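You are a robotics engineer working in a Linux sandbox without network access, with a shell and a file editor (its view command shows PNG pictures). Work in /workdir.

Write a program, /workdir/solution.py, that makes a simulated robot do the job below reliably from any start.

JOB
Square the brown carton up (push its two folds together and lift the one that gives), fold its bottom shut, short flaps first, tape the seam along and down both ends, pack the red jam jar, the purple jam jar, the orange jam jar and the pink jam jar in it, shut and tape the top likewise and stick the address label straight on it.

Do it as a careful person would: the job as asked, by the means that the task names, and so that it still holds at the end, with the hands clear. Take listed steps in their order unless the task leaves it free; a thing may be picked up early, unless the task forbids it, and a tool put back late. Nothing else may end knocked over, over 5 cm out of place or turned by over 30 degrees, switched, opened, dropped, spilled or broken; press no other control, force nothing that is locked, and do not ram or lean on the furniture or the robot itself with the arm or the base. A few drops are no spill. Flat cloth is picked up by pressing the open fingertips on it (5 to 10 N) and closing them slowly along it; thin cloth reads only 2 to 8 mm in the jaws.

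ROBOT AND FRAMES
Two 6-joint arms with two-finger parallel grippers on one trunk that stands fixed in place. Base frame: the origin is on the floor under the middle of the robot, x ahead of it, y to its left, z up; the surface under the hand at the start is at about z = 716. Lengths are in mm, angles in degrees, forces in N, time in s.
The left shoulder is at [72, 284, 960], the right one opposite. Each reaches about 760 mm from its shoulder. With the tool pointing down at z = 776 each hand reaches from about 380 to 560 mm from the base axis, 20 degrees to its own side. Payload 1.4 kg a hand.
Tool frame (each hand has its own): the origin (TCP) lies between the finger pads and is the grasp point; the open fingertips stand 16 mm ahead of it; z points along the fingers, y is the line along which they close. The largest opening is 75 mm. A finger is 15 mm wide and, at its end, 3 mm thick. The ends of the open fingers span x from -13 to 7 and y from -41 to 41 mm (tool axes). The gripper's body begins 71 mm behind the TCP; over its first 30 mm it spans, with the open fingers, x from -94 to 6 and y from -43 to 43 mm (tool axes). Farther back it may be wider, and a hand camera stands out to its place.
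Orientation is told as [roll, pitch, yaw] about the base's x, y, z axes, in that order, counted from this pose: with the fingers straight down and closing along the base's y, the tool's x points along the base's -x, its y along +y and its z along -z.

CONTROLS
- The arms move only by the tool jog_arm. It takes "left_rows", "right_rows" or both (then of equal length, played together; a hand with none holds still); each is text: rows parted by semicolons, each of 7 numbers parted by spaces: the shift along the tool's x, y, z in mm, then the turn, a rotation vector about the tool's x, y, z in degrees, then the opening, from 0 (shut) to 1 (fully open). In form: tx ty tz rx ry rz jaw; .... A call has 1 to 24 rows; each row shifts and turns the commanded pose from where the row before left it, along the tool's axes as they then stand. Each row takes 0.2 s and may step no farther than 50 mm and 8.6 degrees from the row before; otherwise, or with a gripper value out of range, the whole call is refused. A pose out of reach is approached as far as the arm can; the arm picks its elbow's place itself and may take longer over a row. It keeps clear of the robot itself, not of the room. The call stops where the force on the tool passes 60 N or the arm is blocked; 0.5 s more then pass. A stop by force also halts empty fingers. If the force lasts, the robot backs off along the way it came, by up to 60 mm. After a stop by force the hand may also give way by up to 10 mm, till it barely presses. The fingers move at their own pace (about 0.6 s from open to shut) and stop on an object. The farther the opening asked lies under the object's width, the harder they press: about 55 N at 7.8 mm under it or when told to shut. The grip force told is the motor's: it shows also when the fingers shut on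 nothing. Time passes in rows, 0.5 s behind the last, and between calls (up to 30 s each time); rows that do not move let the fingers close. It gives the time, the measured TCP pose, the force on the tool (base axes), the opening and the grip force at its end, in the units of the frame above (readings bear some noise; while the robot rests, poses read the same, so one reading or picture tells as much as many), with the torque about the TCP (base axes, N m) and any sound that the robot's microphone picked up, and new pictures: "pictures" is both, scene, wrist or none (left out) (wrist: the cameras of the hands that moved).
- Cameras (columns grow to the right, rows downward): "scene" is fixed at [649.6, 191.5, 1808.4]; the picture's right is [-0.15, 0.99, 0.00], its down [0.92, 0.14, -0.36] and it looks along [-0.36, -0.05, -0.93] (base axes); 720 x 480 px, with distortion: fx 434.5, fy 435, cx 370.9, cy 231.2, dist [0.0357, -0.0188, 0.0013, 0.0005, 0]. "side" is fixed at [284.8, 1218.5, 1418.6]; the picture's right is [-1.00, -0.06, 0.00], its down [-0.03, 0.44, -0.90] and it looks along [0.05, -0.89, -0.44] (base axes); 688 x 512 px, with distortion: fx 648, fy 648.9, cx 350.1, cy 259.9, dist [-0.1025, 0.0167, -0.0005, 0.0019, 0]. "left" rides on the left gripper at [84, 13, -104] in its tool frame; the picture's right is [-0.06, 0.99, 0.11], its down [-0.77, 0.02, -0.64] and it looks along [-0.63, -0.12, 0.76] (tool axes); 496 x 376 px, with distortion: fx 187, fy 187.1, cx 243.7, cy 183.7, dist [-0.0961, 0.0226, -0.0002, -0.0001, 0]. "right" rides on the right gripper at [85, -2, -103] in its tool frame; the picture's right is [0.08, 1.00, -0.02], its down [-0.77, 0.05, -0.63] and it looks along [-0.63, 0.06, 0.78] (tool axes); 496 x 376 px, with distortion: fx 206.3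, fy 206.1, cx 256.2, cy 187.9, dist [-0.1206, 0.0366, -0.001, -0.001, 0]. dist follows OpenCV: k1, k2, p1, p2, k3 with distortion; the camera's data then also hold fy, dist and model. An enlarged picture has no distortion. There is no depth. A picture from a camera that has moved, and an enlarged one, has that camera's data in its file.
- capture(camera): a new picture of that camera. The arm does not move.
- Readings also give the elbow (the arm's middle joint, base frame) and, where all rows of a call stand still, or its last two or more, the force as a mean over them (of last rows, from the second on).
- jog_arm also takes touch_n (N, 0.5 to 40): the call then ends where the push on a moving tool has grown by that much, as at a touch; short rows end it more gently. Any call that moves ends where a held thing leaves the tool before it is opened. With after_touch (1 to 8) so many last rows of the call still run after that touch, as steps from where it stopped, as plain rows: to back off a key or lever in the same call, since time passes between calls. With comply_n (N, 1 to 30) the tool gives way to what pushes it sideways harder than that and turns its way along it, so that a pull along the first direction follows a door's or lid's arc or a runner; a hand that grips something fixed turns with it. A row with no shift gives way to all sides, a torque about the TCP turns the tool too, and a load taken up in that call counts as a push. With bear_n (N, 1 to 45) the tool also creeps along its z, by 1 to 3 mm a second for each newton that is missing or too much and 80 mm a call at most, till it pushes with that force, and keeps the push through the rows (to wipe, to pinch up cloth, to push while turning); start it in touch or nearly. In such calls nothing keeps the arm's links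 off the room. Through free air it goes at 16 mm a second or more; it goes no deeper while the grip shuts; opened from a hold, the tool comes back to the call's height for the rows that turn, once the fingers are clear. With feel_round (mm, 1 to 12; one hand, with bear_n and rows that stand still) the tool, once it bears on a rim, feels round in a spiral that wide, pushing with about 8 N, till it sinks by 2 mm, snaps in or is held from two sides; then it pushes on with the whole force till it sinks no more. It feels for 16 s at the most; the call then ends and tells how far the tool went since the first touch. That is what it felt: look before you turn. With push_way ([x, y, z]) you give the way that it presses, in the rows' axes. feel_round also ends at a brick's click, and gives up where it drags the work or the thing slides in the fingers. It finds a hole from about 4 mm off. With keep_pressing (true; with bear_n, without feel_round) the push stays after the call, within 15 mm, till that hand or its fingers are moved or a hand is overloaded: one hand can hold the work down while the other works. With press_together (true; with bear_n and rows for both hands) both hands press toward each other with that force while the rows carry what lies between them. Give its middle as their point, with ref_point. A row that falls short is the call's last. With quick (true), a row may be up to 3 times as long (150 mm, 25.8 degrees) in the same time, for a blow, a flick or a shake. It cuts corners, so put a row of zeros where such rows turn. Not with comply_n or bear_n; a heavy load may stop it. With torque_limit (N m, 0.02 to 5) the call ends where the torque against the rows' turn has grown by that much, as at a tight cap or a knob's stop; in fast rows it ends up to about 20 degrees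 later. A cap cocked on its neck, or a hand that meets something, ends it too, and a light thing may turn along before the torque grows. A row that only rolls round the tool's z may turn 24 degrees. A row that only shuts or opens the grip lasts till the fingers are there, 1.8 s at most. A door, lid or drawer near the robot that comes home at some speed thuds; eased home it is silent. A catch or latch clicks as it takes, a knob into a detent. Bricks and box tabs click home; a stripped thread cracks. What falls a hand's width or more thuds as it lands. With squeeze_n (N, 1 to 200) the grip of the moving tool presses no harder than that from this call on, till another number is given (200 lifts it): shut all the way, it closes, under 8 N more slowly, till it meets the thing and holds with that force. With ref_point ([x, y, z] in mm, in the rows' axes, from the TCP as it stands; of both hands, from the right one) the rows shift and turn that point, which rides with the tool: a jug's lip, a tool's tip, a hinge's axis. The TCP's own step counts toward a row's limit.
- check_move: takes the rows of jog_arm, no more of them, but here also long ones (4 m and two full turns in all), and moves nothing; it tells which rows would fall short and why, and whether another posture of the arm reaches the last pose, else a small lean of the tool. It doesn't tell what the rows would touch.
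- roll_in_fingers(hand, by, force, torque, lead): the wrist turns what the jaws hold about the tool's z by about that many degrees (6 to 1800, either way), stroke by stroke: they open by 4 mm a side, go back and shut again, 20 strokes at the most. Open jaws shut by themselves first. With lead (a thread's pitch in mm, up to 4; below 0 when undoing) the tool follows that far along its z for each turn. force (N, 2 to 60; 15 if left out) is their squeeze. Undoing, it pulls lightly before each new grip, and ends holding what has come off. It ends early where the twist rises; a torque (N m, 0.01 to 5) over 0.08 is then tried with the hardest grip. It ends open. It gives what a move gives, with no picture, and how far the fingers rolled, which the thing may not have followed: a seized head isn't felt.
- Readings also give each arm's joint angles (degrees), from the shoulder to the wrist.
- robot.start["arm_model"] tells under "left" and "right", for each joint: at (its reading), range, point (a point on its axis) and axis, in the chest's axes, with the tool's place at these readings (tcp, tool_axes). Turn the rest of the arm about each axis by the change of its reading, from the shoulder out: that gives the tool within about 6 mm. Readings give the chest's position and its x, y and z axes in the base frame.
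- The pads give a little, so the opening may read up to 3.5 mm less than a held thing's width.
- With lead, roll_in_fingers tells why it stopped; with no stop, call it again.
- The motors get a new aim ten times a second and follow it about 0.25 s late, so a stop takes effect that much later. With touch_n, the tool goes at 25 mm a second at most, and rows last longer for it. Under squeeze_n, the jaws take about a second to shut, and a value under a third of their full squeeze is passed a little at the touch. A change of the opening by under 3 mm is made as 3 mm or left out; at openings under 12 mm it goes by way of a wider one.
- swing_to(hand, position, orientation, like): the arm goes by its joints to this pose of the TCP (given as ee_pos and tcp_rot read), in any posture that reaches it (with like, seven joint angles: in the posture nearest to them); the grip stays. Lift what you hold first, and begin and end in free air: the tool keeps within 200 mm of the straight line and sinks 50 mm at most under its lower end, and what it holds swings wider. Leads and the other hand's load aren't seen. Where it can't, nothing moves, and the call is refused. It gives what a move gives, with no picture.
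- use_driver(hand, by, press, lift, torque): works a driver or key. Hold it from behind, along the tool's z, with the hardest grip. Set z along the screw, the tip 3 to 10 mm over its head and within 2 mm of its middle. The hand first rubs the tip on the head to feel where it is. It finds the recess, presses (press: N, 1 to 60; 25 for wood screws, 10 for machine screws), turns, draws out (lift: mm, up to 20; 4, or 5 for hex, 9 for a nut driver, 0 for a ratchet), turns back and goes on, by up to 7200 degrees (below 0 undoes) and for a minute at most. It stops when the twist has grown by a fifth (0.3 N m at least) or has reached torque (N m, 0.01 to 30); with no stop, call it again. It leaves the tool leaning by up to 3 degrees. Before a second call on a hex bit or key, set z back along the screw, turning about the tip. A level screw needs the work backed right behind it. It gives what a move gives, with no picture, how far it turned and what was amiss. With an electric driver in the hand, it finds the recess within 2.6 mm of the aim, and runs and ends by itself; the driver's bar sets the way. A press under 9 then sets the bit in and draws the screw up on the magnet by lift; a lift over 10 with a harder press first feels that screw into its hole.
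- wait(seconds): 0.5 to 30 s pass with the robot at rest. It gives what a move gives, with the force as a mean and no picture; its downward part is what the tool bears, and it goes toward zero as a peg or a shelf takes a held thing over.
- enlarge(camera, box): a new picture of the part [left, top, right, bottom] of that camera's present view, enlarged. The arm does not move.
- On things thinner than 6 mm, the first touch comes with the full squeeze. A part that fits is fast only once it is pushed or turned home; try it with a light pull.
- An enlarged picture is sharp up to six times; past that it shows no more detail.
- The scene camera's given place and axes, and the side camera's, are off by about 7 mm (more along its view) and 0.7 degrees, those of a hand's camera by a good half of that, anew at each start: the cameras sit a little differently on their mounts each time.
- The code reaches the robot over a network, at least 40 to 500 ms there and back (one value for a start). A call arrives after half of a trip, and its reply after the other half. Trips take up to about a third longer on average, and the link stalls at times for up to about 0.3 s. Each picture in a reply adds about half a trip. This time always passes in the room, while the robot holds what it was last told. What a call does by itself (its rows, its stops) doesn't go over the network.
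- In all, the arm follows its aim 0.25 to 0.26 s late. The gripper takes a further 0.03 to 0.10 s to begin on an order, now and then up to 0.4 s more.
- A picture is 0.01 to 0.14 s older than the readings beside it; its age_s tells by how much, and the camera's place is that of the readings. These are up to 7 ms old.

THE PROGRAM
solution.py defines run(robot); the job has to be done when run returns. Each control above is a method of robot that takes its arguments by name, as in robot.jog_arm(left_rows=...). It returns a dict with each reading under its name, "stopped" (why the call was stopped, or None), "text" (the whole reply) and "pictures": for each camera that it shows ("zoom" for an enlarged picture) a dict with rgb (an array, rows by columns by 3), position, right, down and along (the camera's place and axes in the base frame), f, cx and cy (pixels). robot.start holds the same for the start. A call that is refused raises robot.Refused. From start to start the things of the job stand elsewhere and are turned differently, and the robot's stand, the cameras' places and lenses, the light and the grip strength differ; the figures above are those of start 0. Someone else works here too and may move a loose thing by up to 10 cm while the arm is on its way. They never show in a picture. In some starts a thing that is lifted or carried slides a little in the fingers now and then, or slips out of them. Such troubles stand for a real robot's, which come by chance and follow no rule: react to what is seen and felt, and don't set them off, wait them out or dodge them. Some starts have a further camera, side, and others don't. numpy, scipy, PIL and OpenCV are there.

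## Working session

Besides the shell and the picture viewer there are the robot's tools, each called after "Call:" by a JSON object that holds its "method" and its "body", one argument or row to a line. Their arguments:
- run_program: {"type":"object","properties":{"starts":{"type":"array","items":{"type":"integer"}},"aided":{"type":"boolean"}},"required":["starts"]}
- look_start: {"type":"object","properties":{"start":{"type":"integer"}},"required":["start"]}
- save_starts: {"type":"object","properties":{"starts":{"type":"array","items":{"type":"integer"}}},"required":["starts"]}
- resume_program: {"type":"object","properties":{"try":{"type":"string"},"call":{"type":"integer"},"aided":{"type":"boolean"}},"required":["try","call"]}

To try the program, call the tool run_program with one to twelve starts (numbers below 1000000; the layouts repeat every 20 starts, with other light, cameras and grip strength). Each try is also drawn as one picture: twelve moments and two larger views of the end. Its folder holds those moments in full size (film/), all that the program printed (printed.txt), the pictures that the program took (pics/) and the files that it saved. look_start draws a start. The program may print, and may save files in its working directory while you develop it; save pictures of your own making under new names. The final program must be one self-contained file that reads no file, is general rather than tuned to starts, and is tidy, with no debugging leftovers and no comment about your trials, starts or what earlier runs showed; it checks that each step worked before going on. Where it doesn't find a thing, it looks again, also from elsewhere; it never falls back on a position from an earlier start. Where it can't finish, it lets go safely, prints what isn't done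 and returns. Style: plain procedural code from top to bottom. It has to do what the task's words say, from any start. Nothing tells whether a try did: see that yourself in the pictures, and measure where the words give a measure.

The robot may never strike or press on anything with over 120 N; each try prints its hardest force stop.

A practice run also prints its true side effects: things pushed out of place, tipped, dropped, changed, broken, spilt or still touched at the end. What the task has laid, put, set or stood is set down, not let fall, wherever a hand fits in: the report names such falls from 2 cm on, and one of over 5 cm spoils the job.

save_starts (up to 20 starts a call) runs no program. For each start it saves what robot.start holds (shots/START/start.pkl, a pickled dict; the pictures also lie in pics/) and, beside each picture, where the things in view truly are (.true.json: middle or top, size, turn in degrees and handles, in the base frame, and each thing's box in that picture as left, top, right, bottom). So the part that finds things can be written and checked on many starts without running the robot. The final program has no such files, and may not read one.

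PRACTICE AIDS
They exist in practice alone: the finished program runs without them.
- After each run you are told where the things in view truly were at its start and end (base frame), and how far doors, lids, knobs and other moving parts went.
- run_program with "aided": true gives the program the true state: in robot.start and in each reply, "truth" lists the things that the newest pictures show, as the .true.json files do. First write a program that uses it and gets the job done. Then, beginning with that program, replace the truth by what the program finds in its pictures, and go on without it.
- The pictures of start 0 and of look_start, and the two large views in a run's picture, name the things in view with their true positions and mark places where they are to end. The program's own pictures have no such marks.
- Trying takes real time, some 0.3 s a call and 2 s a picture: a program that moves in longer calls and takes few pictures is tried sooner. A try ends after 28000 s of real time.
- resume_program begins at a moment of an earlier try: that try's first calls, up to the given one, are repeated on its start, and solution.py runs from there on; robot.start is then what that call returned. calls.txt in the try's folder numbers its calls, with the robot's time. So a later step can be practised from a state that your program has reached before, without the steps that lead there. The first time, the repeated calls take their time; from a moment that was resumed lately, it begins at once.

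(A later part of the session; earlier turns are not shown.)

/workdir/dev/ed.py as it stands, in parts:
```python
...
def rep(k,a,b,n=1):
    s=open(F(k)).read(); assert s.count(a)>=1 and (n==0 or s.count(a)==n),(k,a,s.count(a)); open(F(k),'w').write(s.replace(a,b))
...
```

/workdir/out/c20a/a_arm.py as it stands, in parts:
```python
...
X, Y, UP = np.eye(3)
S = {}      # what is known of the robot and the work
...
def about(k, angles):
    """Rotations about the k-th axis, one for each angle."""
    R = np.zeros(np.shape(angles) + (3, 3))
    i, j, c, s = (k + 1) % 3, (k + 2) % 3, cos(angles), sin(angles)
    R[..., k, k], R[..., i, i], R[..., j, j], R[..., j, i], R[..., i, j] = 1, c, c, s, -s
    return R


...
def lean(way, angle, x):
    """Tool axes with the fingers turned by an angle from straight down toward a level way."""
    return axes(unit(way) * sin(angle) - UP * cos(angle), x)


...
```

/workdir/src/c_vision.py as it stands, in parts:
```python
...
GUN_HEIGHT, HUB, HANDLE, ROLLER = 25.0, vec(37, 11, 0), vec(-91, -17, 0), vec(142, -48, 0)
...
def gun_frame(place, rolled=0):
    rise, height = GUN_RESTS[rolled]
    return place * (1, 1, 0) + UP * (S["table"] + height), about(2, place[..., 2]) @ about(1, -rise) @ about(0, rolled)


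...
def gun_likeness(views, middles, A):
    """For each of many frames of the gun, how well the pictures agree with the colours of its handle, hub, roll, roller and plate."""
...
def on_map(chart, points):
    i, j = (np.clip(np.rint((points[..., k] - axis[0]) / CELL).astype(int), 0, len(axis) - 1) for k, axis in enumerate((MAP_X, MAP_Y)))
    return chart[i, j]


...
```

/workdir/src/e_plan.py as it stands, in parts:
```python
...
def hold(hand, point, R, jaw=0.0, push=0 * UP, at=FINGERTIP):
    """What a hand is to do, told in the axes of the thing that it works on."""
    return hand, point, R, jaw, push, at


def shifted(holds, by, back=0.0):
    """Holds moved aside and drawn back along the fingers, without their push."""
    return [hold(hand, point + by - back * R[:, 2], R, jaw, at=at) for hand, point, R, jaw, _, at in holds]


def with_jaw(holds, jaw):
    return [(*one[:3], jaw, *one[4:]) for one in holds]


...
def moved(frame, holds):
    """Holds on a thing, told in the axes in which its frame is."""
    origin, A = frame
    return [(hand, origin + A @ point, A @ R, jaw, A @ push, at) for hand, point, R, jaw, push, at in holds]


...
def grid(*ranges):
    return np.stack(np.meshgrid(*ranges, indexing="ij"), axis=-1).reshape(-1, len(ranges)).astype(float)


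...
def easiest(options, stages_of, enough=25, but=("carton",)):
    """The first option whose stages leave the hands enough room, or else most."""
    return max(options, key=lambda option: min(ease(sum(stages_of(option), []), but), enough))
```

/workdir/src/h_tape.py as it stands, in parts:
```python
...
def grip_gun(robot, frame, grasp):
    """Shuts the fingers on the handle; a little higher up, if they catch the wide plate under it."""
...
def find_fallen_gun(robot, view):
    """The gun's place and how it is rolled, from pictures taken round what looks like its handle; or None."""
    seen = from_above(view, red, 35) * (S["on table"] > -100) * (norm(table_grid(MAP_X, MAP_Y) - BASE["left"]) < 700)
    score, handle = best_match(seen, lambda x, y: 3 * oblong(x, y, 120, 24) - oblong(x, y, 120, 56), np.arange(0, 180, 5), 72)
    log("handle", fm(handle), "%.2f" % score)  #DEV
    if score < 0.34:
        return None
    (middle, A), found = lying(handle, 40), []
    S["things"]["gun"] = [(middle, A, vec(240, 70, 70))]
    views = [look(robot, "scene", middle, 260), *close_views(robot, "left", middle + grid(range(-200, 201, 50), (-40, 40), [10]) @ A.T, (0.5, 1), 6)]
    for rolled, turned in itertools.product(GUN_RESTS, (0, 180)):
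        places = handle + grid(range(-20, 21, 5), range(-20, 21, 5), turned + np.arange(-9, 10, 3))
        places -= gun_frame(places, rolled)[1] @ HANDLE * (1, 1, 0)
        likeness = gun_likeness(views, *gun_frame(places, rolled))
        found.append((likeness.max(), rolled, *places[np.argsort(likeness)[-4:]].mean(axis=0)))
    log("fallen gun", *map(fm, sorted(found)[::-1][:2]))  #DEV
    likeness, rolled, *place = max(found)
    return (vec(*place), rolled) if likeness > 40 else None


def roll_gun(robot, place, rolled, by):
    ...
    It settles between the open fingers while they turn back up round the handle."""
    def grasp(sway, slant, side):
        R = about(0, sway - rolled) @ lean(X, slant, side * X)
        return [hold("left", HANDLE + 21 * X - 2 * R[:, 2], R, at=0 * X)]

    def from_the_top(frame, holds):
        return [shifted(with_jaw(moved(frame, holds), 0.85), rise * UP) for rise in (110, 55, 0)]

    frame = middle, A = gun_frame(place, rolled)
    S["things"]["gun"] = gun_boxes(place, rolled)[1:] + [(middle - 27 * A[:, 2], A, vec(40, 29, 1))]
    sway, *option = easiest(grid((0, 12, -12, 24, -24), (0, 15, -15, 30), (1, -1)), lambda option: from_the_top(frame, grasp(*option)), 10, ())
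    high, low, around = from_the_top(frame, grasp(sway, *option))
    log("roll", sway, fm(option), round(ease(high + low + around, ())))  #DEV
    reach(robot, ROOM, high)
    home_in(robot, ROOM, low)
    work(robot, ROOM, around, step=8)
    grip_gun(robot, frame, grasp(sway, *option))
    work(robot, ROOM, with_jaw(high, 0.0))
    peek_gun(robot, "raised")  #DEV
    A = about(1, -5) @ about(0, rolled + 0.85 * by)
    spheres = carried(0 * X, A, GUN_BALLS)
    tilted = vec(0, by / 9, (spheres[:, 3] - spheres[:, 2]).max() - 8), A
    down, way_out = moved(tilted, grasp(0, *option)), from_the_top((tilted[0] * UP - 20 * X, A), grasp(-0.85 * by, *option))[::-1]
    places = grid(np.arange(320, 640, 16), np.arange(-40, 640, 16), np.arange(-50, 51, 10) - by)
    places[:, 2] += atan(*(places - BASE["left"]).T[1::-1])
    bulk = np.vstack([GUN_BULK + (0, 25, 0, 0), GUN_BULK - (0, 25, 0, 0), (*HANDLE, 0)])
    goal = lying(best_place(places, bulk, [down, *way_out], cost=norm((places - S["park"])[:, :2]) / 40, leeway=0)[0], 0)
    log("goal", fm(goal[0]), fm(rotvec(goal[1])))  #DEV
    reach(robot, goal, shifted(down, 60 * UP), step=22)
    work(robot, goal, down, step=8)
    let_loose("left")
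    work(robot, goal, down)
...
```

```bash
cd /workdir && cat > /tmp/e.py <<'E'
exec(open('/workdir/dev/ed.py').read())
rep('h','''        likeness = gun_likeness(views, *gun_frame(places, rolled))''','''        likeness = gun_likeness(views, *gun_frame(places, rolled)) * (on_map(S["on table"], places) > 0)''')
rep('h','''    def grasp(sway, slant, side):
        R = about(0, sway - rolled) @ lean(X, slant, side * X)
        return [hold("left", HANDLE + 21 * X - 2 * R[:, 2], R, at=0 * X)]

    def from_the_top(frame, holds):
        return [shifted(with_jaw(moved(frame, holds), 0.85), rise * UP) for rise in (110, 55, 0)]
''','''    def grasp(side, slant, sway):
        R = about(0, sway - rolled) @ lean(X, slant, side * X)
        return [hold("left", HANDLE + (12 + 9 * side) * X - 2 * R[:, 2], R, at=0 * X)]

    def from_the_top(frame, holds, jaw=0.85):
        return [shifted(with_jaw(moved(frame, holds), jaw), rise * UP) for rise in (110, 55, 0)]
''')
rep('h','''    sway, *option = easiest(grid((0, 12, -12, 24, -24), (0, 15, -15, 30), (1, -1)), lambda option: from_the_top(frame, grasp(*option)), 10, ())
    high, low, around = from_the_top(frame, grasp(sway, *option))''','''    options = sorted(grid((1, -1), (0, 15, -15, 30), (0, 12, -12, 24, -24)), key=lambda option: np.abs(option - X) @ (10, 0.3, 1))
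    *option, sway = easiest(options, lambda option: from_the_top(frame, grasp(*option)), 10, ())
    high, low, around = from_the_top(frame, grasp(*option, sway))''')
rep('h','grip_gun(robot, frame, grasp(sway, *option))','grip_gun(robot, frame, grasp(*option, sway))')
rep('h','''    A = about(1, -5) @ about(0, rolled + 0.85 * by)
''','''    tilt = by * (0.88 if rolled + by else 0.72)
    A = about(1, -5) @ about(0, rolled + tilt)
''')
rep('h','''    down, way_out = moved(tilted, grasp(0, *option)), from_the_top((tilted[0] * UP - 20 * X, A), grasp(-0.85 * by, *option))[::-1]
''','''    down = moved(tilted, grasp(*option, 0))
    way_out = from_the_top((tilted[0] * (1, -1, 1) - 20 * X, A), grasp(*option, -tilt), 1.0)[::-1]
''')
E
python3 /tmp/e.py && sed -n '/^def roll_gun/,/^def right_gun/p' src/h_tape.py && ./mk && (time dev/dr dev/whole.txt 300 2>&1 | cut -c1-200 | tail -30)
```

```text
def roll_gun(robot, place, rolled, by):
    """Takes the gun from above by its handle, and rolls it through most of a quarter turn on a free spot.
    It settles between the open fingers while they turn back up round the handle."""
    def grasp(side, slant, sway):
        R = about(0, sway - rolled) @ lean(X, slant, side * X)
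        return [hold("left", HANDLE + (12 + 9 * side) * X - 2 * R[:, 2], R, at=0 * X)]

    def from_the_top(frame, holds, jaw=0.85):
        return [shifted(with_jaw(moved(frame, holds), jaw), rise * UP) for rise in (110, 55, 0)]

    frame = middle, A = gun_frame(place, rolled)
    S["things"]["gun"] = gun_boxes(place, rolled)[1:] + [(middle - 27 * A[:, 2], A, vec(40, 29, 1))]
    options = sorted(grid((1, -1), (0, 15, -15, 30), (0, 12, -12, 24, -24)), key=lambda option: np.abs(option - X) @ (10, 0.3, 1))
    *option, sway = easiest(options, lambda option: from_the_top(frame, grasp(*option)), 10, ())
    high, low, around = from_the_top(frame, grasp(*option, sway))
    log("roll", sway, fm(option), round(ease(high + low + around, ())))  #DEV
    reach(robot, ROOM, high)
    home_in(robot, ROOM, low)
    work(robot, ROOM, around, step=8)
    grip_gun(robot, frame, grasp(*option, sway))
    work(robot, ROOM, with_jaw(high, 0.0))
    peek_gun(robot, "raised")  #DEV
    tilt = by * (0.88 if rolled + by else 0.72)
    A = about(1, -5) @ about(0, rolled + tilt)
    spheres = carried(0 * X, A, GUN_BALLS)
    tilted = vec(0, by / 9, (spheres[:, 3] - spheres[:, 2]).max() - 8), A
    down = moved(tilted, grasp(*option, 0))
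    way_out = from_the_top((tilted[0] * (1, -1, 1) - 20 * X, A), grasp(*option, -tilt), 1.0)[::-1]
    places = grid(np.arange(320, 640, 16), np.arange(-40, 640, 16), np.arange(-50, 51, 10) - by)
    places[:, 2] += atan(*(places - BASE["left"]).T[1::-1])
    bulk = np.vstack([GUN_BULK + (0, 25, 0, 0), GUN_BULK - (0, 25, 0, 0), (*HANDLE, 0)])
    goal = lying(best_place(places, bulk, [down, *way_out], cost=norm((places - S["park"])[:, :2]) / 40, leeway=0)[0], 0)
    log("goal", fm(goal[0]), fm(rotvec(goal[1])))  #DEV
    reach(robot, goal, shifted(down, 60 * UP), step=22)
    work(robot, goal, down, step=8)
    let_loose("left")
    work(robot, goal, down)
    peek_gun(robot, "down")  #DEV
    grip(robot, (opening("left") + 20) / 75)
    work(robot, goal, *way_out)
    peek_gun(robot, "rolled")  #DEV


def right_gun(robot):
0 22s |loo spot (410,20,36) 25 park (488,356,88) 30 |rea g34 [7]BEAM left 1 |squ [16]flat goal (470,-90,-75) 23 [16]y 95.0 18.0 [29, 54, 48] |sta pinch left 60 0 25 |shu [89]seam 0 0 |tur [127]~lean l
1 21s |loo spot (430,-40,28) 30 park (392,372,-84) 30 |rea g93 |squ [10]flat goal (490,-20,-80) 30 [10]y 50.0 18.0 [18, 58, 57] |sta pinch left 52 5 25 |shu [83]seam 0 0 |tur |shu [166]seam 0 0 |ret g
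2 26s |loo spot (440,-10,32) 28 park (376,548,-44) 30 |rea g31 |squ [10]flat goal (520,150,-85) 30 [10]y 25.0 18.0 [28, 37, 36] |sta pinch right 52 20 25 |shu [87]seam 0 0 |tur |shu [171]seam 0 0 |ret
3 28s |loo spot (410,-30,36) 30 park (552,356,72) 30 |rea g19 |squ [11]flat goal (440,-80,-70) 14 [11]y 75.0 18.0 [24, 56, 53] |sta pinch left 68 0 25 |shu [84]seam 0 0 |tur |shu [168]seam 0 0 |ret g8
4 19s |loo spot (410,-40,32) 30 park (296,340,-92) 30 |rea g38 |squ [10]flat goal (490,20,-80) 30 [10]y 25.0 18.0 [61, 58, 55] |sta pinch left 44 5 25 |shu [84]seam 0 0 |tur |shu [168]seam 0 0 |ret g1
5 32s |loo spot (420,10,32) 30 park (296,596,-44) 30 |rea g28 |squ [10]flat goal (510,210,-85) 18 [10]y 25.0 18.0 [41, 31, 26] [32]~lean r 18 |sta pinch right 52 15 25 |shu [85]seam 0 0 |tur |shu [168
6 21s |loo spot (430,-40,28) 30 park (328,516,-36) 30 |rea g91 |squ [10]flat goal (490,140,-75) 30 [10]y 75.0 5.0 [14, 48, 35] |sta pinch left 52 15 25 |shu [81]seam 0 0 |tur |shu [166]seam 0 0 |ret g
7 19s |loo spot (430,-40,28) 30 park (328,324,-92) 30 |rea g69 |squ [10]flat goal (500,-10,-85) 30 [10]y 25.0 18.0 [36, 51, 55] |sta pinch left 44 10 25 |shu [83]seam 0 0 |tur |shu [165]seam 0 0 |ret 
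8 29s |loo spot (420,-40,32) 30 park (264,276,80) 30 |rea g91 |squ [10]flat goal (500,80,-90) 30 |sta pinch right 52 15 25 |shu [82]seam 0 0 |tur |shu [165]seam 0 0 |ret g151 |lay |pre
9 26s |loo spot (430,-40,28) 30 park (296,388,80) 30 |rea g26 |squ [10]flat goal (520,140,-90) 30 [10]y -50.0 18.0 [24, 23, 44] |sta pinch right 52 15 25 |shu [85]seam 0 0 |tur |shu [167]seam 0 0 |ret
10 27s |loo spot (410,90,40) 28 park (232,548,-60) 14 |rea g43 |squ [10]flat goal (460,210,-70) 9 [10]y -25.0 18.0 [26, 10, 10] [34]~lean r 18 |sta pinch left 52 15 24 |shu [83]seam 0 0 |tur |shu [167
11 26s |loo spot (390,-60,40) 21 park (536,468,-60) 30 |rea g53 |squ [10]flat goal (450,-60,-70) 20 [10]y 25.0 18.0 [64, 57, 55] |sta pinch left 60 0 25 |shu [83]seam 0 0 |tur [123]~lean l 19 |shu [16
12 17s |loo spot (430,-40,28) 30 park (568,468,-44) 25 |rea g90 |squ [10]flat goal (480,-50,-75) 30 [10]y 25.0 18.0 [29, 54, 50] |sta pinch left 52 0 25 |shu [83]seam 0 0 |tur |shu [167]seam 0 0 |ret 
13 23s |loo spot (400,20,40) 30 park (504,580,-36) 27 |rea g29 |squ [11]flat goal (430,120,-70) -1 [11]y 0.0 18.0 [29, 20, 35] |sta pinch left 68 0 17 |shu [84]seam 0 0 |tur [125]~lean l 20 |shu [169]
14 21s |loo spot (450,-20,32) 30 park (376,436,-68) 30 |rea g36 |squ [10]flat goal (480,40,-70) 30 [10]y 25.0 18.0 [46, 51, 45] |sta pinch left 52 0 25 |shu [83]seam 0 0 |tur |shu [166]seam 0 0 |ret g
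15 20s |loo spot (450,-10,32) 27 park (360,484,-36) 30 |rea g80 |squ [10]flat goal (500,100,-75) 30 [10]y 25.0 18.0 [37, 40, 43] |sta pinch left 44 10 25 |shu [81]seam 0 0 |tur |shu [166]seam 0 0 |ret
16 19s |loo spot (440,-30,32) 30 park (392,436,-52) 30 |rea g49 |squ [10]flat goal (490,30,-85) 30 [10]y 25.0 18.0 [39, 36, 55] |sta pinch left 44 15 23 |shu [83]seam 0 0 |tur |shu [167]seam 0 0 |ret 
17 20s |loo spot (420,-40,28) 30 park (584,372,-68) 30 |rea g60 |squ [10]flat goal (470,0,-70) 30 [10]y 25.0 18.0 [22, 44, 46] |sta pinch left 60 0 25 |shu [84]seam 0 0 |tur |shu [167]seam 0 0 |ret g4
18 27s |loo spot (420,-40,32) 30 park (280,324,80) 30 |rea g9 |squ [10]flat goal (510,140,-90) 30 [10]y 25.0 18.0 [54, 31, 46] |sta pinch right 52 15 25 |shu [86]seam 0 0 |tur |shu [168]seam 0 0 |ret 
19 32s |loo spot (450,30,32) 30 park (296,596,-52) 25 |rea g67 |squ [10]flat goal (510,210,-85) 19 [10]y -50.0 18.0 [20, 32, 41] [32]~lean r 19 |sta pinch right 52 15 25 |shu [85]seam 0 0 |tur |shu [1
real	4m3.529s
user	7m38.785s
sys	0m9.919s
```

```bash
cd /workdir && cat src/f_square.py src/g_fold.py
```

```text
# ---------------------------------------------------------------- keeping track of the carton

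def note_carton(numbers):
    S["carton"], S["things"]["carton"] = numbers, list(zip(*carton_slabs(numbers)))


def relocated(view, numbers):
    """The carton's numbers after a search for its shape all round the place where it was."""
    seen, found = from_above(view, card), []
    for turned in range(-40, 41, 8):
        trial = numbers + turned * np.eye(15)[YAW]
        inside = distance_inside(covered(view, carton_slabs(trial), 0))
        weights = np.where(inside > 0, np.where(inside < 20, 1, 0.4), -1.0 * (inside > -20)).astype(np.float32)
        _, score, _, (j, i) = cv2.minMaxLoc(cv2.matchTemplate(np.pad(seen, 45), weights, cv2.TM_CCORR))
        trial[:2] += vec(i - 45, j - 45) * CELL * (view["eye"][2] - numbers[2]) / (view["eye"][2] - S["table"])
        found.append((score, *trial))
    return vec(*max(found)[1:])


def see_carton(robot, doubt, cameras=(), free=HANDS, others=()):
    """Measures the carton's numbers that are in doubt, starting from the known ones and from other guesses.
    If it is not plain to see, the free hands make way and look as well."""
    def fitted(guess):
        return fit(views, brown, carton_slabs, guess, doubt, (24, 14, 8, 5, 4))

    for enough, blur, angle in ((0.55, 4, 0), (0.42, 5.5, 12), (0.42, 7, 0)):
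        middle = carton_slabs(S["carton"])[0].mean(axis=0)
        views = [look(robot, "scene", middle, 300)] + [look(robot, camera) for camera in cameras]
        fits = [fitted(guess) for guess in (S["carton"], *others)]
        if max(share for *_, share in fits) < 0.8:
            fits += [fitted(fitted(relocated(views[0], guess))[0]) for guess in (S["carton"], *others[:1])]
        numbers, cover, share = max(fits, key=lambda found: found[2] + 0.025 * (found is fits[0]))
        tell_carton(views, numbers, doubt, cover, [f[2] for f in fits])  #DEV
        if share > enough and cover[0, 0] + cover[1, 1] < blur ** 2:
            return note_carton(numbers)
        cameras = free
        swing(robot, **{hand: watching(hand, middle, angle if hand == "left" else -angle) for hand in free})
    raise Trouble("the carton was not found")


def see_lying(robot, skews=()):
    """The frame of the carton that lies on its front wall."""
    others = [np.r_[S["carton"][:SKEW], skew, S["carton"][SKEW + 1:]] for skew in skews]
    see_carton(robot, vec(20, 20, 0, 8, 0, 0, 20 * (S["carton"][SKEW] > 5), 0, 2, 10, 2, 0, 2, 2, 2), others=others)
    return lying(carton_place(), 0)


def carton_place():
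    return S["carton"][[0, 1, YAW]]


# ---------------------------------------------------------------- squaring up

NEAR_PAD = vec(0, 37.5, 6)


def face_holder(force):
    return [hold("left", vec(75, 25, 9), lean(X, 40, -Y - X), 0.0, -UP * force)]


def flap_lifter(angle, force):
    """The open right hand with its near pad against the edge of the upper layer's long flap."""
    inward, onward = vec(0, cos(angle), -sin(angle)), vec(0, sin(angle), cos(angle))
    push = force * (inward * np.interp(angle, (10, 45), (1, 0.1)) + onward * np.interp(angle, (0, 4, 25), (-0.4, 0.4, 1.7)))
    return [hold("right", vec(160, -HALF_HIGH, 9.5) - FLAP * inward, lean(Y, 14 + angle / 3, X), 1.0, push, NEAR_PAD)]


def layer_holder(x, force):
    return [hold("left", vec(x, -111, CARD), axes(vec(0.4, 0.68, -1), 0.15 * Y - X), 0.0, -UP * force)]


def fold_pusher(angle):
    push = vec(-np.interp(angle, (10, 45), (11, 6)), 0, np.interp(angle, (2, 14, 40), (0, 2, 0)))
    return [hold("right", vec(100 + 150 * cos(angle), -100, 150 * sin(angle) - 5), lean(-X, 15, -Y), 0.0, push)]


def wall_pusher(angle, force):
    part = np.interp(angle, (40, 90), (0, 1))
    point = 100 * X + (150 - 20 * part) * vec(cos(angle), 0, sin(angle)) - (1 - part) * vec(5, 0, 12) - 15 * Y
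    push = force * (part * vec(-sin(angle), 0, cos(angle)) - 1.5 * (1 - part) * X)
    return [hold("right", point, lean(-X, 36, 0.5 * X - Y), 0.0, push)]


def squaring_place(places=grid(np.arange(420, 540, 10), np.arange(-90, 240, 10), np.arange(-110, -69, 5))):
    """The best of some places for squaring the flat carton up, and the room there."""
    bulk = grid(np.linspace(-100, 250, 9), np.linspace(-124, 124, 7), [15], [0])
    bulk = np.vstack([bulk * (1, 1, 0.3, 1), *[grid([-103 - rise], np.linspace(-120, 120, 7), [rise], [-8]) for rise in (30, 58, 80, 106)]])
    stages = [face_holder(20) + shifted(flap_lifter(0, 0), -12 * Y), face_holder(20) + flap_lifter(70, 0),
              layer_holder(78, 22) + shifted(fold_pusher(2), 16 * X), fold_pusher(75), layer_holder(30, 22)]
    return best_place(places, bulk, stages, ("carton",), norm((places - carton_place()) * (1, 1, 3)) / 60)


def fold_holders(place, y, squeeze=0.0, out=0.0, up=0.0, onward=vec(0, 0, 0)):
    """The fingertips against the two folds of the flat carton at a place, told in the room's axes."""
    points, ahead = placed(np.array([place, place + onward / 10]), np.array([(-106 - out, y, up, 0), (256 + out, y, up, 0)]))[..., :3]
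    pushes = squeeze * (unit(points[::-1] - points) - 0.4 * UP) + 4 * (ahead - points) / (norm(ahead - points)[:, None] + 2)
    return [hold(hand, point, outward(hand, point), 0.0, push) for hand, point, push in zip(HANDS, points, pushes)]


def slide_flat(robot):
    """Slides the flat carton between the hands to where both can work on it."""
    goal, most = squaring_place()
    aim = goal
    log("flat goal", fm(goal), round(most))  #DEV
    for _ in range(4):
        if squaring_place(carton_place()[None])[1] > min(most - 5, 15):
            return
        out, y = easiest(grid((18, 11, 5), (25, 0, 50, -25, 75, -50, 95)),
                         lambda option: [fold_holders(place, option[1], 0, option[0]) for place in np.linspace(carton_place(), aim, 3)], 18)
        log("y", y, out, [round(ease(fold_holders(place, y, 0, out))) for place in np.linspace(carton_place(), goal, 3)])  #DEV
        reach(robot, ROOM, fold_holders(carton_place(), y, 0, out, 60))
        see_lying(robot)
        start = carton_place()
        work(robot, ROOM, *[fold_holders(start, y, *stage) for stage in ((0, out, 30), (0, out, -2), (5, 0, 0))],
             *[fold_holders(place, y, 5, onward=aim - start) for place in np.linspace(start, aim, 6)],
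             *[fold_holders(aim, y, *stage) for stage in ((5, 0, 0), (0, out, 0), (0, out, 60))], step=10)
        note_carton(np.r_[goal[:2], S["carton"][2], goal[2], S["carton"][TIP:]])
        see_lying(robot)
        aim = goal + np.clip(aim - goal + 0.7 * (goal - carton_place()), (-30, -30, -8), (30, 30, 8))
    if squaring_place(carton_place()[None])[1] < min(most - 12, 5):
        raise Trouble("the carton does not slide")


def open_folds(robot):
    """Bends up a flap of the upper layer, pins the lower layer there, and pushes the far fold in and up."""
    beside = shifted(flap_lifter(0, 0), -12 * Y)
    hover = shifted(face_holder(0) + beside, 45 * UP)
    frame = approach(robot, lying(carton_place(), 0), hover, see_lying)
    work(robot, frame, hover, face_holder(0) + beside, face_holder(20) + beside)
    work(robot, frame, flap_lifter(0, 0), *[flap_lifter(angle, 4) for angle in (0, *sweep(4, 66))], step=7, or_less=True)
    peek(robot, "lifted")  #DEV
    work(robot, frame, face_holder(20) + flap_lifter(52, 0), face_holder(0) + shifted(flap_lifter(45, 0), vec(0, -15, 15)),
         shifted(face_holder(0) + flap_lifter(45, 0), vec(0, 0, 70)))
    S["carton"][BOTTOM][2] = -34
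    beside = shifted(fold_pusher(2), 16 * X)
    hover = shifted(layer_holder(78, 0), 0, 50) + shifted(beside, 45 * UP)
    frame = approach(robot, see_lying(robot), hover, see_lying)
    work(robot, frame, hover, layer_holder(78, 0) + beside, layer_holder(78, 22) + shifted(fold_pusher(2), -3 * UP))
    peek(robot, "pinned")  #DEV
    work(robot, frame, *map(fold_pusher, sweep(2, 75)), step=7)
    peek(robot, "opened")  #DEV
    work(robot, frame, layer_holder(78, 22) + shifted(fold_pusher(65), 70 * X), layer_holder(78, 0), shifted(layer_holder(78, 0), 0, 50))
    S["carton"][SKEW] = 28


def set_creases(robot):
    """Pushes the half-open carton far over and holds it there, so that it springs back to square."""
    skew = S["carton"][SKEW]
    beside = shifted(wall_pusher(skew, 0), 35 * X)
    hover = shifted(layer_holder(30, 0), 0, 50) + shifted(beside, 30 * UP)
    frame = approach(robot, lying(carton_place(), 0), hover, see_lying)
    work(robot, frame, hover, layer_holder(30, 0) + beside, layer_holder(30, 22) + wall_pusher(skew, 0))
    work(robot, frame, *[wall_pusher(angle, 4) for angle in sweep(skew, 140)])
    peek(robot, "over")  #DEV
    robot.wait(seconds=25)
    work(robot, frame, *[wall_pusher(angle, 2) for angle in sweep(132, 84)], shifted(wall_pusher(75, 0), 60 * X))
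    work(robot, frame, layer_holder(30, 0), shifted(layer_holder(30, 0), 0, 50))
    S["carton"][SKEW] = 88


def square_up(robot):
    for _ in range(8):
        see_lying(robot, (24, 10, 45, 66) if S["carton"][SKEW] > 5 else ())
        if S["carton"][SKEW] > 78:
            return
        if S["carton"][SKEW] > 17:
            set_creases(robot)
        else:
            slide_flat(robot)
            open_folds(robot)
    raise Trouble("the carton does not stay square")


# ---------------------------------------------------------------- standing the carton up

# A standing carton's frame lies at its middle, with x along the seam, away from the robot. The flaps that are up count as the top ones.
ON_FLAPS, ON_BOTTOM, HALF_BULK, PINCH_HIGH = HALF_HIGH + FLAP, HALF_HIGH + CARD, vec(104, 79, 125), 102


def resting(middle, turned, skew, below, above):
    """The numbers of a carton with its middle at a place."""
    numbers = np.r_[0, 0, 0, turned, skew, np.full(4, below), above]
    numbers[PLACE] = middle - carton_slabs(numbers)[0][:4].mean(axis=0)
    return numbers


def carton_frame():
    return carton_slabs(S["carton"])[0][:4].mean(axis=0), about(2, S["carton"][YAW])


def see_standing(robot, cameras=HANDS, free=None, others=()):
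    taped = S["carton"][BOTTOM][0] > 45
    doubt = np.r_[20, 20, 1.0 * taped, 10, 1.5 * taped, 0, 1 if taped else 12, np.zeros(4), np.full(4, 4)]
    see_carton(robot, doubt, cameras, cameras if free is None else free, others)
    return carton_frame()


def watch_carton(robot, hands=HANDS):
    swing(robot, **{hand: watching(hand, carton_frame()[0]) for hand in hands})


def flap_pinch(hand, end, slant, jaw, skew=90.0):
    """A hand's fingers astride the upright short flap at the far (1) or the near (-1) end, slanting in from the hand's side."""
    side, A = (1 if hand == "left" else -1), about(2, 90 - skew)
    point = end * HALF_LONG * X + side * 15 * A[:, 1] + PINCH_HIGH * UP
    return [hold(hand, point, A @ lean(-side * Y, slant, side * Y), jaw, at=0 * X)]


def pinch_flap(robot, hand):
    grip(robot, **{hand: 0.0})
    if opening(hand) < 1.0:
        raise Trouble("the flap was missed")


SLANTS = (52, 60, 44, 68, 36)


def uprighting(hand, askew):
    """The frames through which the carton goes from lying to standing, told by the short wall that a hand holds.
    A pinch that comes askew by some degrees first turns the carton on the table."""
    wall, W, _ = (part[3 if hand == "left" else 1] for part in carton_slabs(S["carton"]))
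    B = np.column_stack([W[:, 2], -W[:, 0], -W[:, 1]]) @ about(1, askew)
    wall, (goal, E) = wall - PINCH_HIGH * (W[:, 1] + B[:, 2]), lying(S["spot"] - (0, 0, 10), ON_FLAPS)
    frames = [(wall + HALF_LONG * B[:, 0], B)]
    for part in np.linspace(0, 1, 13):
        A = from_rotvec(rotvec(E @ B.T) * part) @ B
        middle = wall + (goal - HALF_LONG * E[:, 0] - wall) * part + HALF_LONG * A[:, 0]
        middle[2] = S["table"] + np.interp(part, (0, 0.5, 1), (8, 25, 16)) + np.abs(A[2]) @ HALF_BULK
        frames.append((middle, A))
    return frames + [(middle - 14 * UP, A)]


def stand_up(robot):
    """Takes the squared carton by a bottom flap and stands it on its top flaps."""
    def merit(option):
        hand, slant, askew = option
        frames, bulk = uprighting(hand, askew)[::2], grid(*np.linspace(-HALF_BULK, HALF_BULK, 5).T, [0])
        gap = min(room(carried(*frame, bulk), None, ("carton",))[1:].min() for frame in frames)
        return min(ease([moved(frame, flap_pinch(hand, -1, slant, 0.8))[0] for frame in frames]), 20) + min(gap, 10) / 2 - askew / 3

    hand, slant, askew = max([(hand, slant, askew) for hand in HANDS[::-1] for slant in SLANTS for askew in range(0, 30, 5)], key=merit)
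    log("pinch", hand, slant, askew, round(merit((hand, slant, askew)) + askew / 3))  #DEV
    around, pinch = (flap_pinch(hand, -1, slant, jaw) for jaw in (0.8, 0.0))
    swing(robot, **{other(hand): aside(other(hand))})
    approach(robot, uprighting(hand, askew)[0], shifted(around, 0, 70), lambda robot: see_lying(robot) and uprighting(hand, askew)[0])
    frames = uprighting(hand, askew)
    work(robot, frames[0], shifted(around, 0, 70), around)
    pinch_flap(robot, hand)
    peek(robot, "pinched")  #DEV
    work(robot, ROOM, *[moved(frame, pinch) for frame in frames[1:]], step=15)
    peek(robot, "stood")  #DEV
    grip(robot, **{hand: 0.8})
    work(robot, frames[-1], shifted(around, 30 * UP, 45))
    side = 1 if hand == "left" else -1
    note_carton(resting(lying(S["spot"], ON_FLAPS)[0], (S["spot"][2] - 6 - 6 * side, 90, 0), 94 - 6 * side, 0, -17 * vec(1 + side, 0, 1 - side, 0)))


def wall_clamp(x, z, squeeze, out=0.0, bearing=0.0):
    """Fingertips on both long walls, between which the carton can swing."""
    return opposed(hold("left", vec(x, 78.5 + out, z), lean(vec(0.3, -1, 0), 48, -X), 0.0, UP * bearing),
                   hold("right", vec(x, -78.5 - out, z), lean(vec(0.3, 1, 0), 48, -X), 0.0, UP * bearing), squeeze)


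def move_by_flaps(robot, goal):
    """Takes the open carton by both short flaps, squares it and stands it at a goal."""
    frame, skew = carton_frame(), S["carton"][SKEW]
    grasps = [(hand, end, easiest(SLANTS, lambda slant: [moved(at, flap_pinch(hand, end, slant, 0.8, skew)) for at in (frame, goal)]))
              for hand, end in zip(HANDS, (1, -1))]

    def pinches(jaw, skew):
        return sum((flap_pinch(*grasp, jaw, skew) for grasp in grasps), [])

    frame = approach(robot, frame, shifted(pinches(0.8, skew), 35 * UP, 45), see_standing)
    work(robot, frame, pinches(0.8, skew))
    grip(robot, 0.0, 0.0)
    peek(robot, "both")  #DEV
    work(robot, ROOM, moved(frame, shifted(pinches(0.0, skew), 10 * UP)), moved(goal, shifted(pinches(0.0, 90 - 0.8 * (skew - 90)), 10 * UP)),
         moved(goal, shifted(pinches(0.0, 90), 10 * UP) + pinches(0.0, 90)), degrees=4)
    peek(robot, "trued")  #DEV
    grip(robot, 0.6, 0.6)
    work(robot, goal, shifted(pinches(0.6, 90), 35 * UP, 45))


def move_by_walls(robot, goal):
    reach(robot, carton_frame(), wall_clamp(0, 30, 0, 40))
    work(robot, carton_frame(), wall_clamp(0, 10, 0, 15), wall_clamp(0, 10, 0), wall_clamp(0, 10, 7))
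    work(robot, goal, wall_clamp(0, 10, 7), wall_clamp(0, 10, 7), wall_clamp(0, 10, 0), wall_clamp(0, 30, 0, 40))


def set_right(robot):
    """Stands the carton square on the spot where it is worked on, aiming past the spot if it stays behind."""
    lead = np.zeros(3)
    for moves in range(5):
        watch_carton(robot)
        middle, upright = see_standing(robot)[0], flap(NEAR) < 10
        miss = S["spot"] - (*middle[:2], S["carton"][YAW])
        off = max(norm(miss[:2]) / 16, abs(miss[2]) / 5, upright * abs(S["carton"][SKEW] - 90) / 3)
        if off < (1 if upright else 1.5) + max(moves - 2, 0) / 2:
            return
        lead = np.clip(lead + 0.7 * miss * (moves > 0), (-25, -25, -20), (25, 25, 20))
        (move_by_flaps if upright else move_by_walls)(robot, lying(S["spot"] + lead, middle[2] - S["table"]))
        note_carton(resting(vec(*S["spot"][:2], middle[2]), (S["spot"][2], 90, 0), 90, S["carton"][BOTTOM][0], S["carton"][TOP]))
    raise Trouble("the carton does not stand square")


# ---------------------------------------------------------------- folding

ALL = LEFT, FAR, RIGHT, NEAR = [0, 1, 2, 3]
SHORT_HINGE = 44.4
ELASTIC = 14.0      # degrees that a flap folds before its crease yields


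def flap_push(hand, hinge, out, angle, radius, R, force, jaw=0.0, at=FINGERTIP):
    """A finger on the outside of a flap that is folded in by an angle."""
    along, normal = UP * cos(angle) - out * sin(angle), out * cos(angle) + UP * sin(angle)
    return hold(hand, hinge + along * radius + normal * 3 + UP * 2 * sin(angle), R, jaw, -force * normal, at)


def pushing(one, push):
    return (*one[:4], push, one[5])


def bearing_down(one):
    """A hold whose push is turned a little downward, so that the carton neither tips nor slides."""
    level, down = one[4] * (1, 1, 0), -one[4][2]
    return pushing(one, unit(level) * max(norm(level) - down / 4, 0) - UP * (down + norm(level) / 4))


def far_pinch(jaw, force=0.0):
    return hold("left", vec(HALF_LONG, 10, SHORT_HINGE + 58), lean(-Y, 28, Y), jaw, -UP * force)


def near_folder(angle, force, radius=66, jaw=0.0):
    return flap_push("right", vec(-HALF_LONG, -14, SHORT_HINGE), -X, angle, radius, lean(vec(1, 0.4, 0), 35, -Y), force, jaw, vec(0, -39 * jaw, 16))


def near_holder(angle, force, jaw=0.55):
    """The right hand with one finger on the near short flap and the other before the near wall, which keeps the carton from sliding."""
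    return near_folder(angle, force, 28, jaw)


def far_folder(angle, force, radius=66):
    """The open left hand with one finger on the far short flap."""
    return bearing_down(flap_push("left", vec(HALF_LONG, 10, SHORT_HINGE), X, angle, radius, lean(-Y, 28, Y), force, 1.0, vec(0, 40, 16)))


def both_holder(force):
    """The open left hand with a finger on each short flap."""
    return hold("left", vec(0, 10, SHORT_HINGE + 2), lean(-Y, 28, Y), 1.0, -UP * force)


def right_bender(angle, jaw, force=0.0):
    """The right hand's fingers astride the near end of the right long flap, turning with it."""
    A = about(0, -angle)
    return [hold("right", vec(-77, -HALF_SHORT, HALF_HIGH) + 54 * A[:, 2], A @ lean(X, 60, -X), jaw, -UP * force, 0 * X)]


def right_finger(angle, force, radius, x=0.0, roll=0.0):
    way = vec(0.3, 1, 0)
    return bearing_down(flap_push("right", vec(x, -HALF_SHORT, HALF_HIGH), -Y, angle, radius, lean(way, 39, way) @ about(2, roll), force))


def right_folder(angle, force):
    """The right hand on the right long flap, rolled so that its camera passes the left hand."""
    return right_finger(angle, force, np.interp(angle, (50, 90), (60, 50)), roll=20)


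def left_folder(angle, force):
    return flap_push("left", vec(0, HALF_SHORT, HALF_HIGH), Y, angle, np.interp(angle, (-30, 10, 90), (52, 57, 53)), lean(-Y, 37, -X), force)


def seam_holder(force, angle=90.0, radius=87):
    """The right hand's fingers over the edge of the right long flap; when it is shut, they lie across the seam."""
    return [right_finger(angle, force, radius, 30)]


def side_holder(force):
    return [right_finger(90, force, 27)]


def spreaders(angle, force):
    """Fingertips inside both long flaps, which they bend outward by an angle; under force, one that leans in is bent farther."""
    beyond = np.maximum(flap(ALL), 0) / 0.7 * (force > 0) - flap(ALL)
    return opposed(*[flap_push(hand, vec(0, side * HALF_SHORT, HALF_HIGH), -side * Y, angle + beyond[which], 55, lean(-side * Y, 12, -X), 0)
                     for hand, side, which in (("left", 1, LEFT), ("right", -1, RIGHT))], -force)


def sprung(angles):
    """Where flaps come to rest after they have been folded to some angles."""
    return np.minimum(angles, np.maximum(0.7 * (angles - ELASTIC), 0))


def flap(which):
    return S["carton"][TOP][which]


def with_flap(which, angle):
    numbers = S["carton"].copy()
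    numbers[TOP][which] = angle
    return numbers


def note_flap(which, angle):
    note_carton(with_flap(which, angle))


def see_flaps(robot):
    """Finds where each flap has come to rest after the hands have let go."""
    watch_carton(robot)
    see_standing(robot, others=[with_flap(ALL, sprung(flap(ALL)))])
    for pair in ([LEFT, RIGHT], [FAR, NEAR], [LEFT, RIGHT]):
        see_standing(robot, others=[with_flap(pair, angles) for angles in grid(*[(angle, 0, 25, 52, 88) for angle in flap(pair)])[1:]])


def is_shut(robot):
    """Whether the flaps, all folded by now, stay down without the hands."""
    watch_carton(robot)
    see_standing(robot, others=[with_flap([LEFT, RIGHT], sprung(90))])
    return flap(ALL).min() > 75


def fold(robot, frame, anchor, folder, which, goal, force):
    """Folds a flap to an angle while the other hand holds the carton, pushing harder or softer as the flap lags or leads."""
    def pair(angle):
        pusher = folder(angle, np.interp(angle, (rest, yielding), (0, force)))
        return opposed(anchor, pushing(pusher, pusher[4] * UP), max(pusher[4] @ inward, 0))

    upright, shut, rest, yielding = folder(0, 0)[1], folder(90, 0)[1], flap(which), max(flap(which), 0) / 0.7 + ELASTIC
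    inward, hinge = unit((shut - upright) * (1, 1, 0)), vec(*upright[:2], shut[2])
    angles = [rest] + [angle for angle in (24, 42, 60) if yielding < angle < goal - 15] + [goal]
    for first, last in zip(angles, angles[1:]):
        way = sweep(first, last, 4)
        note_flap(which, last)
        for _ in range(4):
            work(robot, frame, *map(pair, way))
            finger = upright - lag_of(frame, folder(0, 0)) + lag_of(frame, anchor) * (1, 1, 0) - hinge
            lag = wrap(last - atan(finger @ inward, finger[2]))
            tell_fold(robot, frame, pair(last)[::-1], last, force, lag)  #DEV
            force, way = np.clip(force + lag * (0.08 + 0.12 * sin(last) ** 2), 2, 10), [last]
            if lag < 9:
                break
        note_flap(which, np.clip(last - lag, rest, 100))
        if not -22 < lag < 16:
            raise Trouble("the flap does not fold")


def spread_long_flaps(robot):
    """Bends the long flaps outward, since one that leans in catches the jars and the edges of the short flaps."""
    inside = spreaders(-22, 0)
    frame = approach(robot, carton_frame(), shifted(inside, 60 * UP), see_standing)
    work(robot, frame, inside, spreaders(0, 0), spreaders(14, 6), spreaders(22, 6), spreaders(22, 6), spreaders(0, 0), inside, shifted(inside, 60 * UP), step=8)
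    note_flap([LEFT, RIGHT], np.minimum(flap([LEFT, RIGHT]) - 6, 0))
    peek(robot, "spread")  #DEV


def open_wide(robot):
    """Spreads the open carton's long flaps if one of them leans in."""
    watch_carton(robot)
    see_standing(robot, others=[with_flap(which, angle) for which in (LEFT, RIGHT) for angle in (18, 36)])
    if flap([LEFT, RIGHT]).max() > 6:
        spread_long_flaps(robot)


def crease_near_flap(robot):
    """Holds the carton by the far short flap, folds the near one and lets both go."""
    ready = [far_pinch(0.7)] + shifted([near_folder(flap(NEAR), 0)], -30 * X)
    frame = approach(robot, carton_frame(), shifted(ready, 55 * UP), see_standing)
    work(robot, frame, ready)
    pinch_flap(robot, "left")
    fold(robot, frame, far_pinch(0.0, 6), near_folder, NEAR, 92, 5)
    work(robot, frame, [near_folder(80, 1), near_folder(65, 0)], shifted([near_folder(55, 0), near_folder(55, 0, 25)], vec(-8, 0, 10)), [far_pinch(0.0)], step=8)
    grip(robot, 1.0)
    note_flap(NEAR, sprung(flap(NEAR)))


def fold_short_flaps(robot):
    """Holds the carton by the near short flap and folds the far one. The open left hand is left holding both down."""
    ready = shifted([far_folder(flap(FAR), 0)], 10 * X) + shifted([near_holder(60, 0, 0.85)], vec(-11, 0, 7))
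    if flap(NEAR) < 40 and flap(FAR) < 15:
        crease_near_flap(robot)
    else:
        approach(robot, carton_frame(), shifted(ready, 70 * UP), see_standing)
    frame, radius = carton_frame(), 62
    home_in(robot, frame, ready)
    work(robot, frame, [near_holder(65, 0, 0.85), near_holder(75, 3, 0.85), near_holder(90, 6, 0.85), near_holder(90, 6)], step=8)
    peek(robot, "near")  #DEV
    if lag_of(frame, near_holder(90, 0))[2] < -30:
        raise Trouble("the near flap is not held down")
    note_flap(NEAR, 90)
    fold(robot, frame, near_holder(90, 6), far_folder, FAR, 90, 4.5)
    for tries_left in (3, 2, 1, 0):
        frame = see_standing(robot, ())
        off = abs(lag_of(frame, both_holder(0))[0])
        log("off", round(lag_of(frame, both_holder(0))[0]))  #DEV
        if off < 6.5:
            break
        if off > 25 or not tries_left:
            raise Trouble("the fingers do not come down on both short flaps")
        work(robot, frame, [far_folder(angle, 0) for angle in (80, 60, 45)], [far_folder(angle, max(angle - 55, 0) / 10, radius) for angle in sweep(45, 90)])
        radius -= lag_of(frame, both_holder(0))[0]
    work(robot, frame, [both_holder(4), both_holder(6), near_holder(90, 2), near_holder(90, 0)], shifted([near_holder(90, 0)], vec(-30, 0, 110)))
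    peek(robot, "short")  #DEV


def bend_long_flap(robot, frame):
    """Breaks the right long flap's stiff crease by turning it between the fingers, which does not shove the carton."""
    reach(robot, frame, shifted(right_bender(flap(RIGHT), 0.6), 0, 60))
    work(robot, frame, right_bender(flap(RIGHT), 0.6))
    pinch_flap(robot, "right")
    work(robot, frame, *[right_bender(angle, 0.0, 5) for angle in sweep(flap(RIGHT), 46)], right_bender(26, 0.0), degrees=4)
    grip(robot, right=0.5)
    work(robot, frame, shifted(right_bender(26, 0.5), 0, 60))
    note_flap(RIGHT, sprung(46))
    peek(robot, "bent")  #DEV


def trap_short_flaps(robot):
    """Folds the right long flap over the short ones while the left hand draws out from under it."""
    before = frame = see_standing(robot, ("right",))
    if flap(RIGHT) < 16:
        bend_long_flap(robot, frame)
        frame = see_standing(robot, ())
    # A carton that has slid is held down harder.
    down = -UP * np.interp(norm(frame[0] - before[0]), (5, 12), (6.5, 10))
    reach(robot, frame, shifted([right_folder(flap(RIGHT), 0)], vec(0, -30, 30)))
    work(robot, frame, shifted([right_folder(flap(RIGHT), 0)], -15 * Y))
    holding = shifted([both_holder(0)], -lag_of(frame, both_holder(0)) * X)
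    fold(robot, frame, pushing(*holding, down), right_folder, RIGHT, 66, 6.8)
    work(robot, frame, [pushing(*holding, down), pushing(right_folder(66, 0), -12 * UP)])
    work(robot, frame, shifted(holding, vec(0, 22, 54)), shifted(holding, vec(0, 60, 120)), shifted([left_folder(flap(LEFT), 0)], vec(0, 40, 60)),
         [pushing(right_folder(angle, 0), -12 * UP) for angle in (68, 76, 90)], step=15)
    peek(robot, "out")  #DEV


def hold_seam(robot):
    """Moves the right hand from its long flap to the seam, where it holds both, and takes the left hand away."""
    frame, radius = see_standing(robot, ()), 91
    for _ in range(3):
        work(robot, frame, *[shifted([right_folder(angle, 0)], UP * (90 - angle) / 3) for angle in (75, 60, 45)], shifted(seam_holder(0, 45), 8 * UP),
             *[seam_holder((angle - 50) / 8, angle, radius) for angle in sweep(50, 90)], seam_holder(16, 90, radius))
        _, short, low = lag_of(frame, *seam_holder(0))
        log("seam", round(short), round(low))  #DEV
        if abs(short) < 6 and max(abs(low), abs(lag_of(frame, left_folder(90, 0))[2])) < 12:
            return work(robot, frame, seam_holder(16) + [left_folder(90, 0)], shifted([left_folder(90, 0)], vec(0, 60, 70)), step=15)
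        work(robot, frame, seam_holder(0), shifted(seam_holder(0, 75), 5 * UP))
        radius += np.clip(short, -8, 8)
    raise Trouble("the long flaps do not lie flat")


def fold_flaps(robot):
    """Folds the short flaps, and the long ones over them. The right hand is left holding the seam shut."""
    if flap(RIGHT) < 40:
        fold_short_flaps(robot)
        trap_short_flaps(robot)
    else:
        approach(robot, carton_frame(), shifted([left_folder(flap(LEFT), 0), right_folder(45, 0)], 25 * UP, 45), see_standing)
        work(robot, carton_frame(), [pushing(right_folder(angle, 0), (45 - angle) / 4.5 * UP) for angle in sweep(45, 90)])
    frame = carton_frame()
    log("flat", fm(lag_of(frame, right_folder(90, 0))))  #DEV
    if (np.abs(lag_of(frame, right_folder(90, 0)))[1:] > (18, 12)).any():
        raise Trouble("the long flap has slipped from the finger")
    note_flap([FAR, RIGHT, NEAR], 90)
    frame = see_standing(robot, ("left",))
    reach(robot, frame, shifted([left_folder(flap(LEFT), 0)], vec(0, 40, 60)))
    work(robot, frame, shifted([left_folder(flap(LEFT), 0)], 25 * Y), [right_folder(90, 14)])
    fold(robot, frame, right_folder(90, 14), left_folder, LEFT, 88, 7.8 if abs(flap(LEFT)) < 20 else 4)
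    work(robot, frame, [left_folder(90, 11), right_folder(90, 9)])
    note_flap(ALL, 90)
    robot.wait(seconds=6)
    hold_seam(robot)
    peek(robot, "held", ("scene", "left"))  #DEV
```

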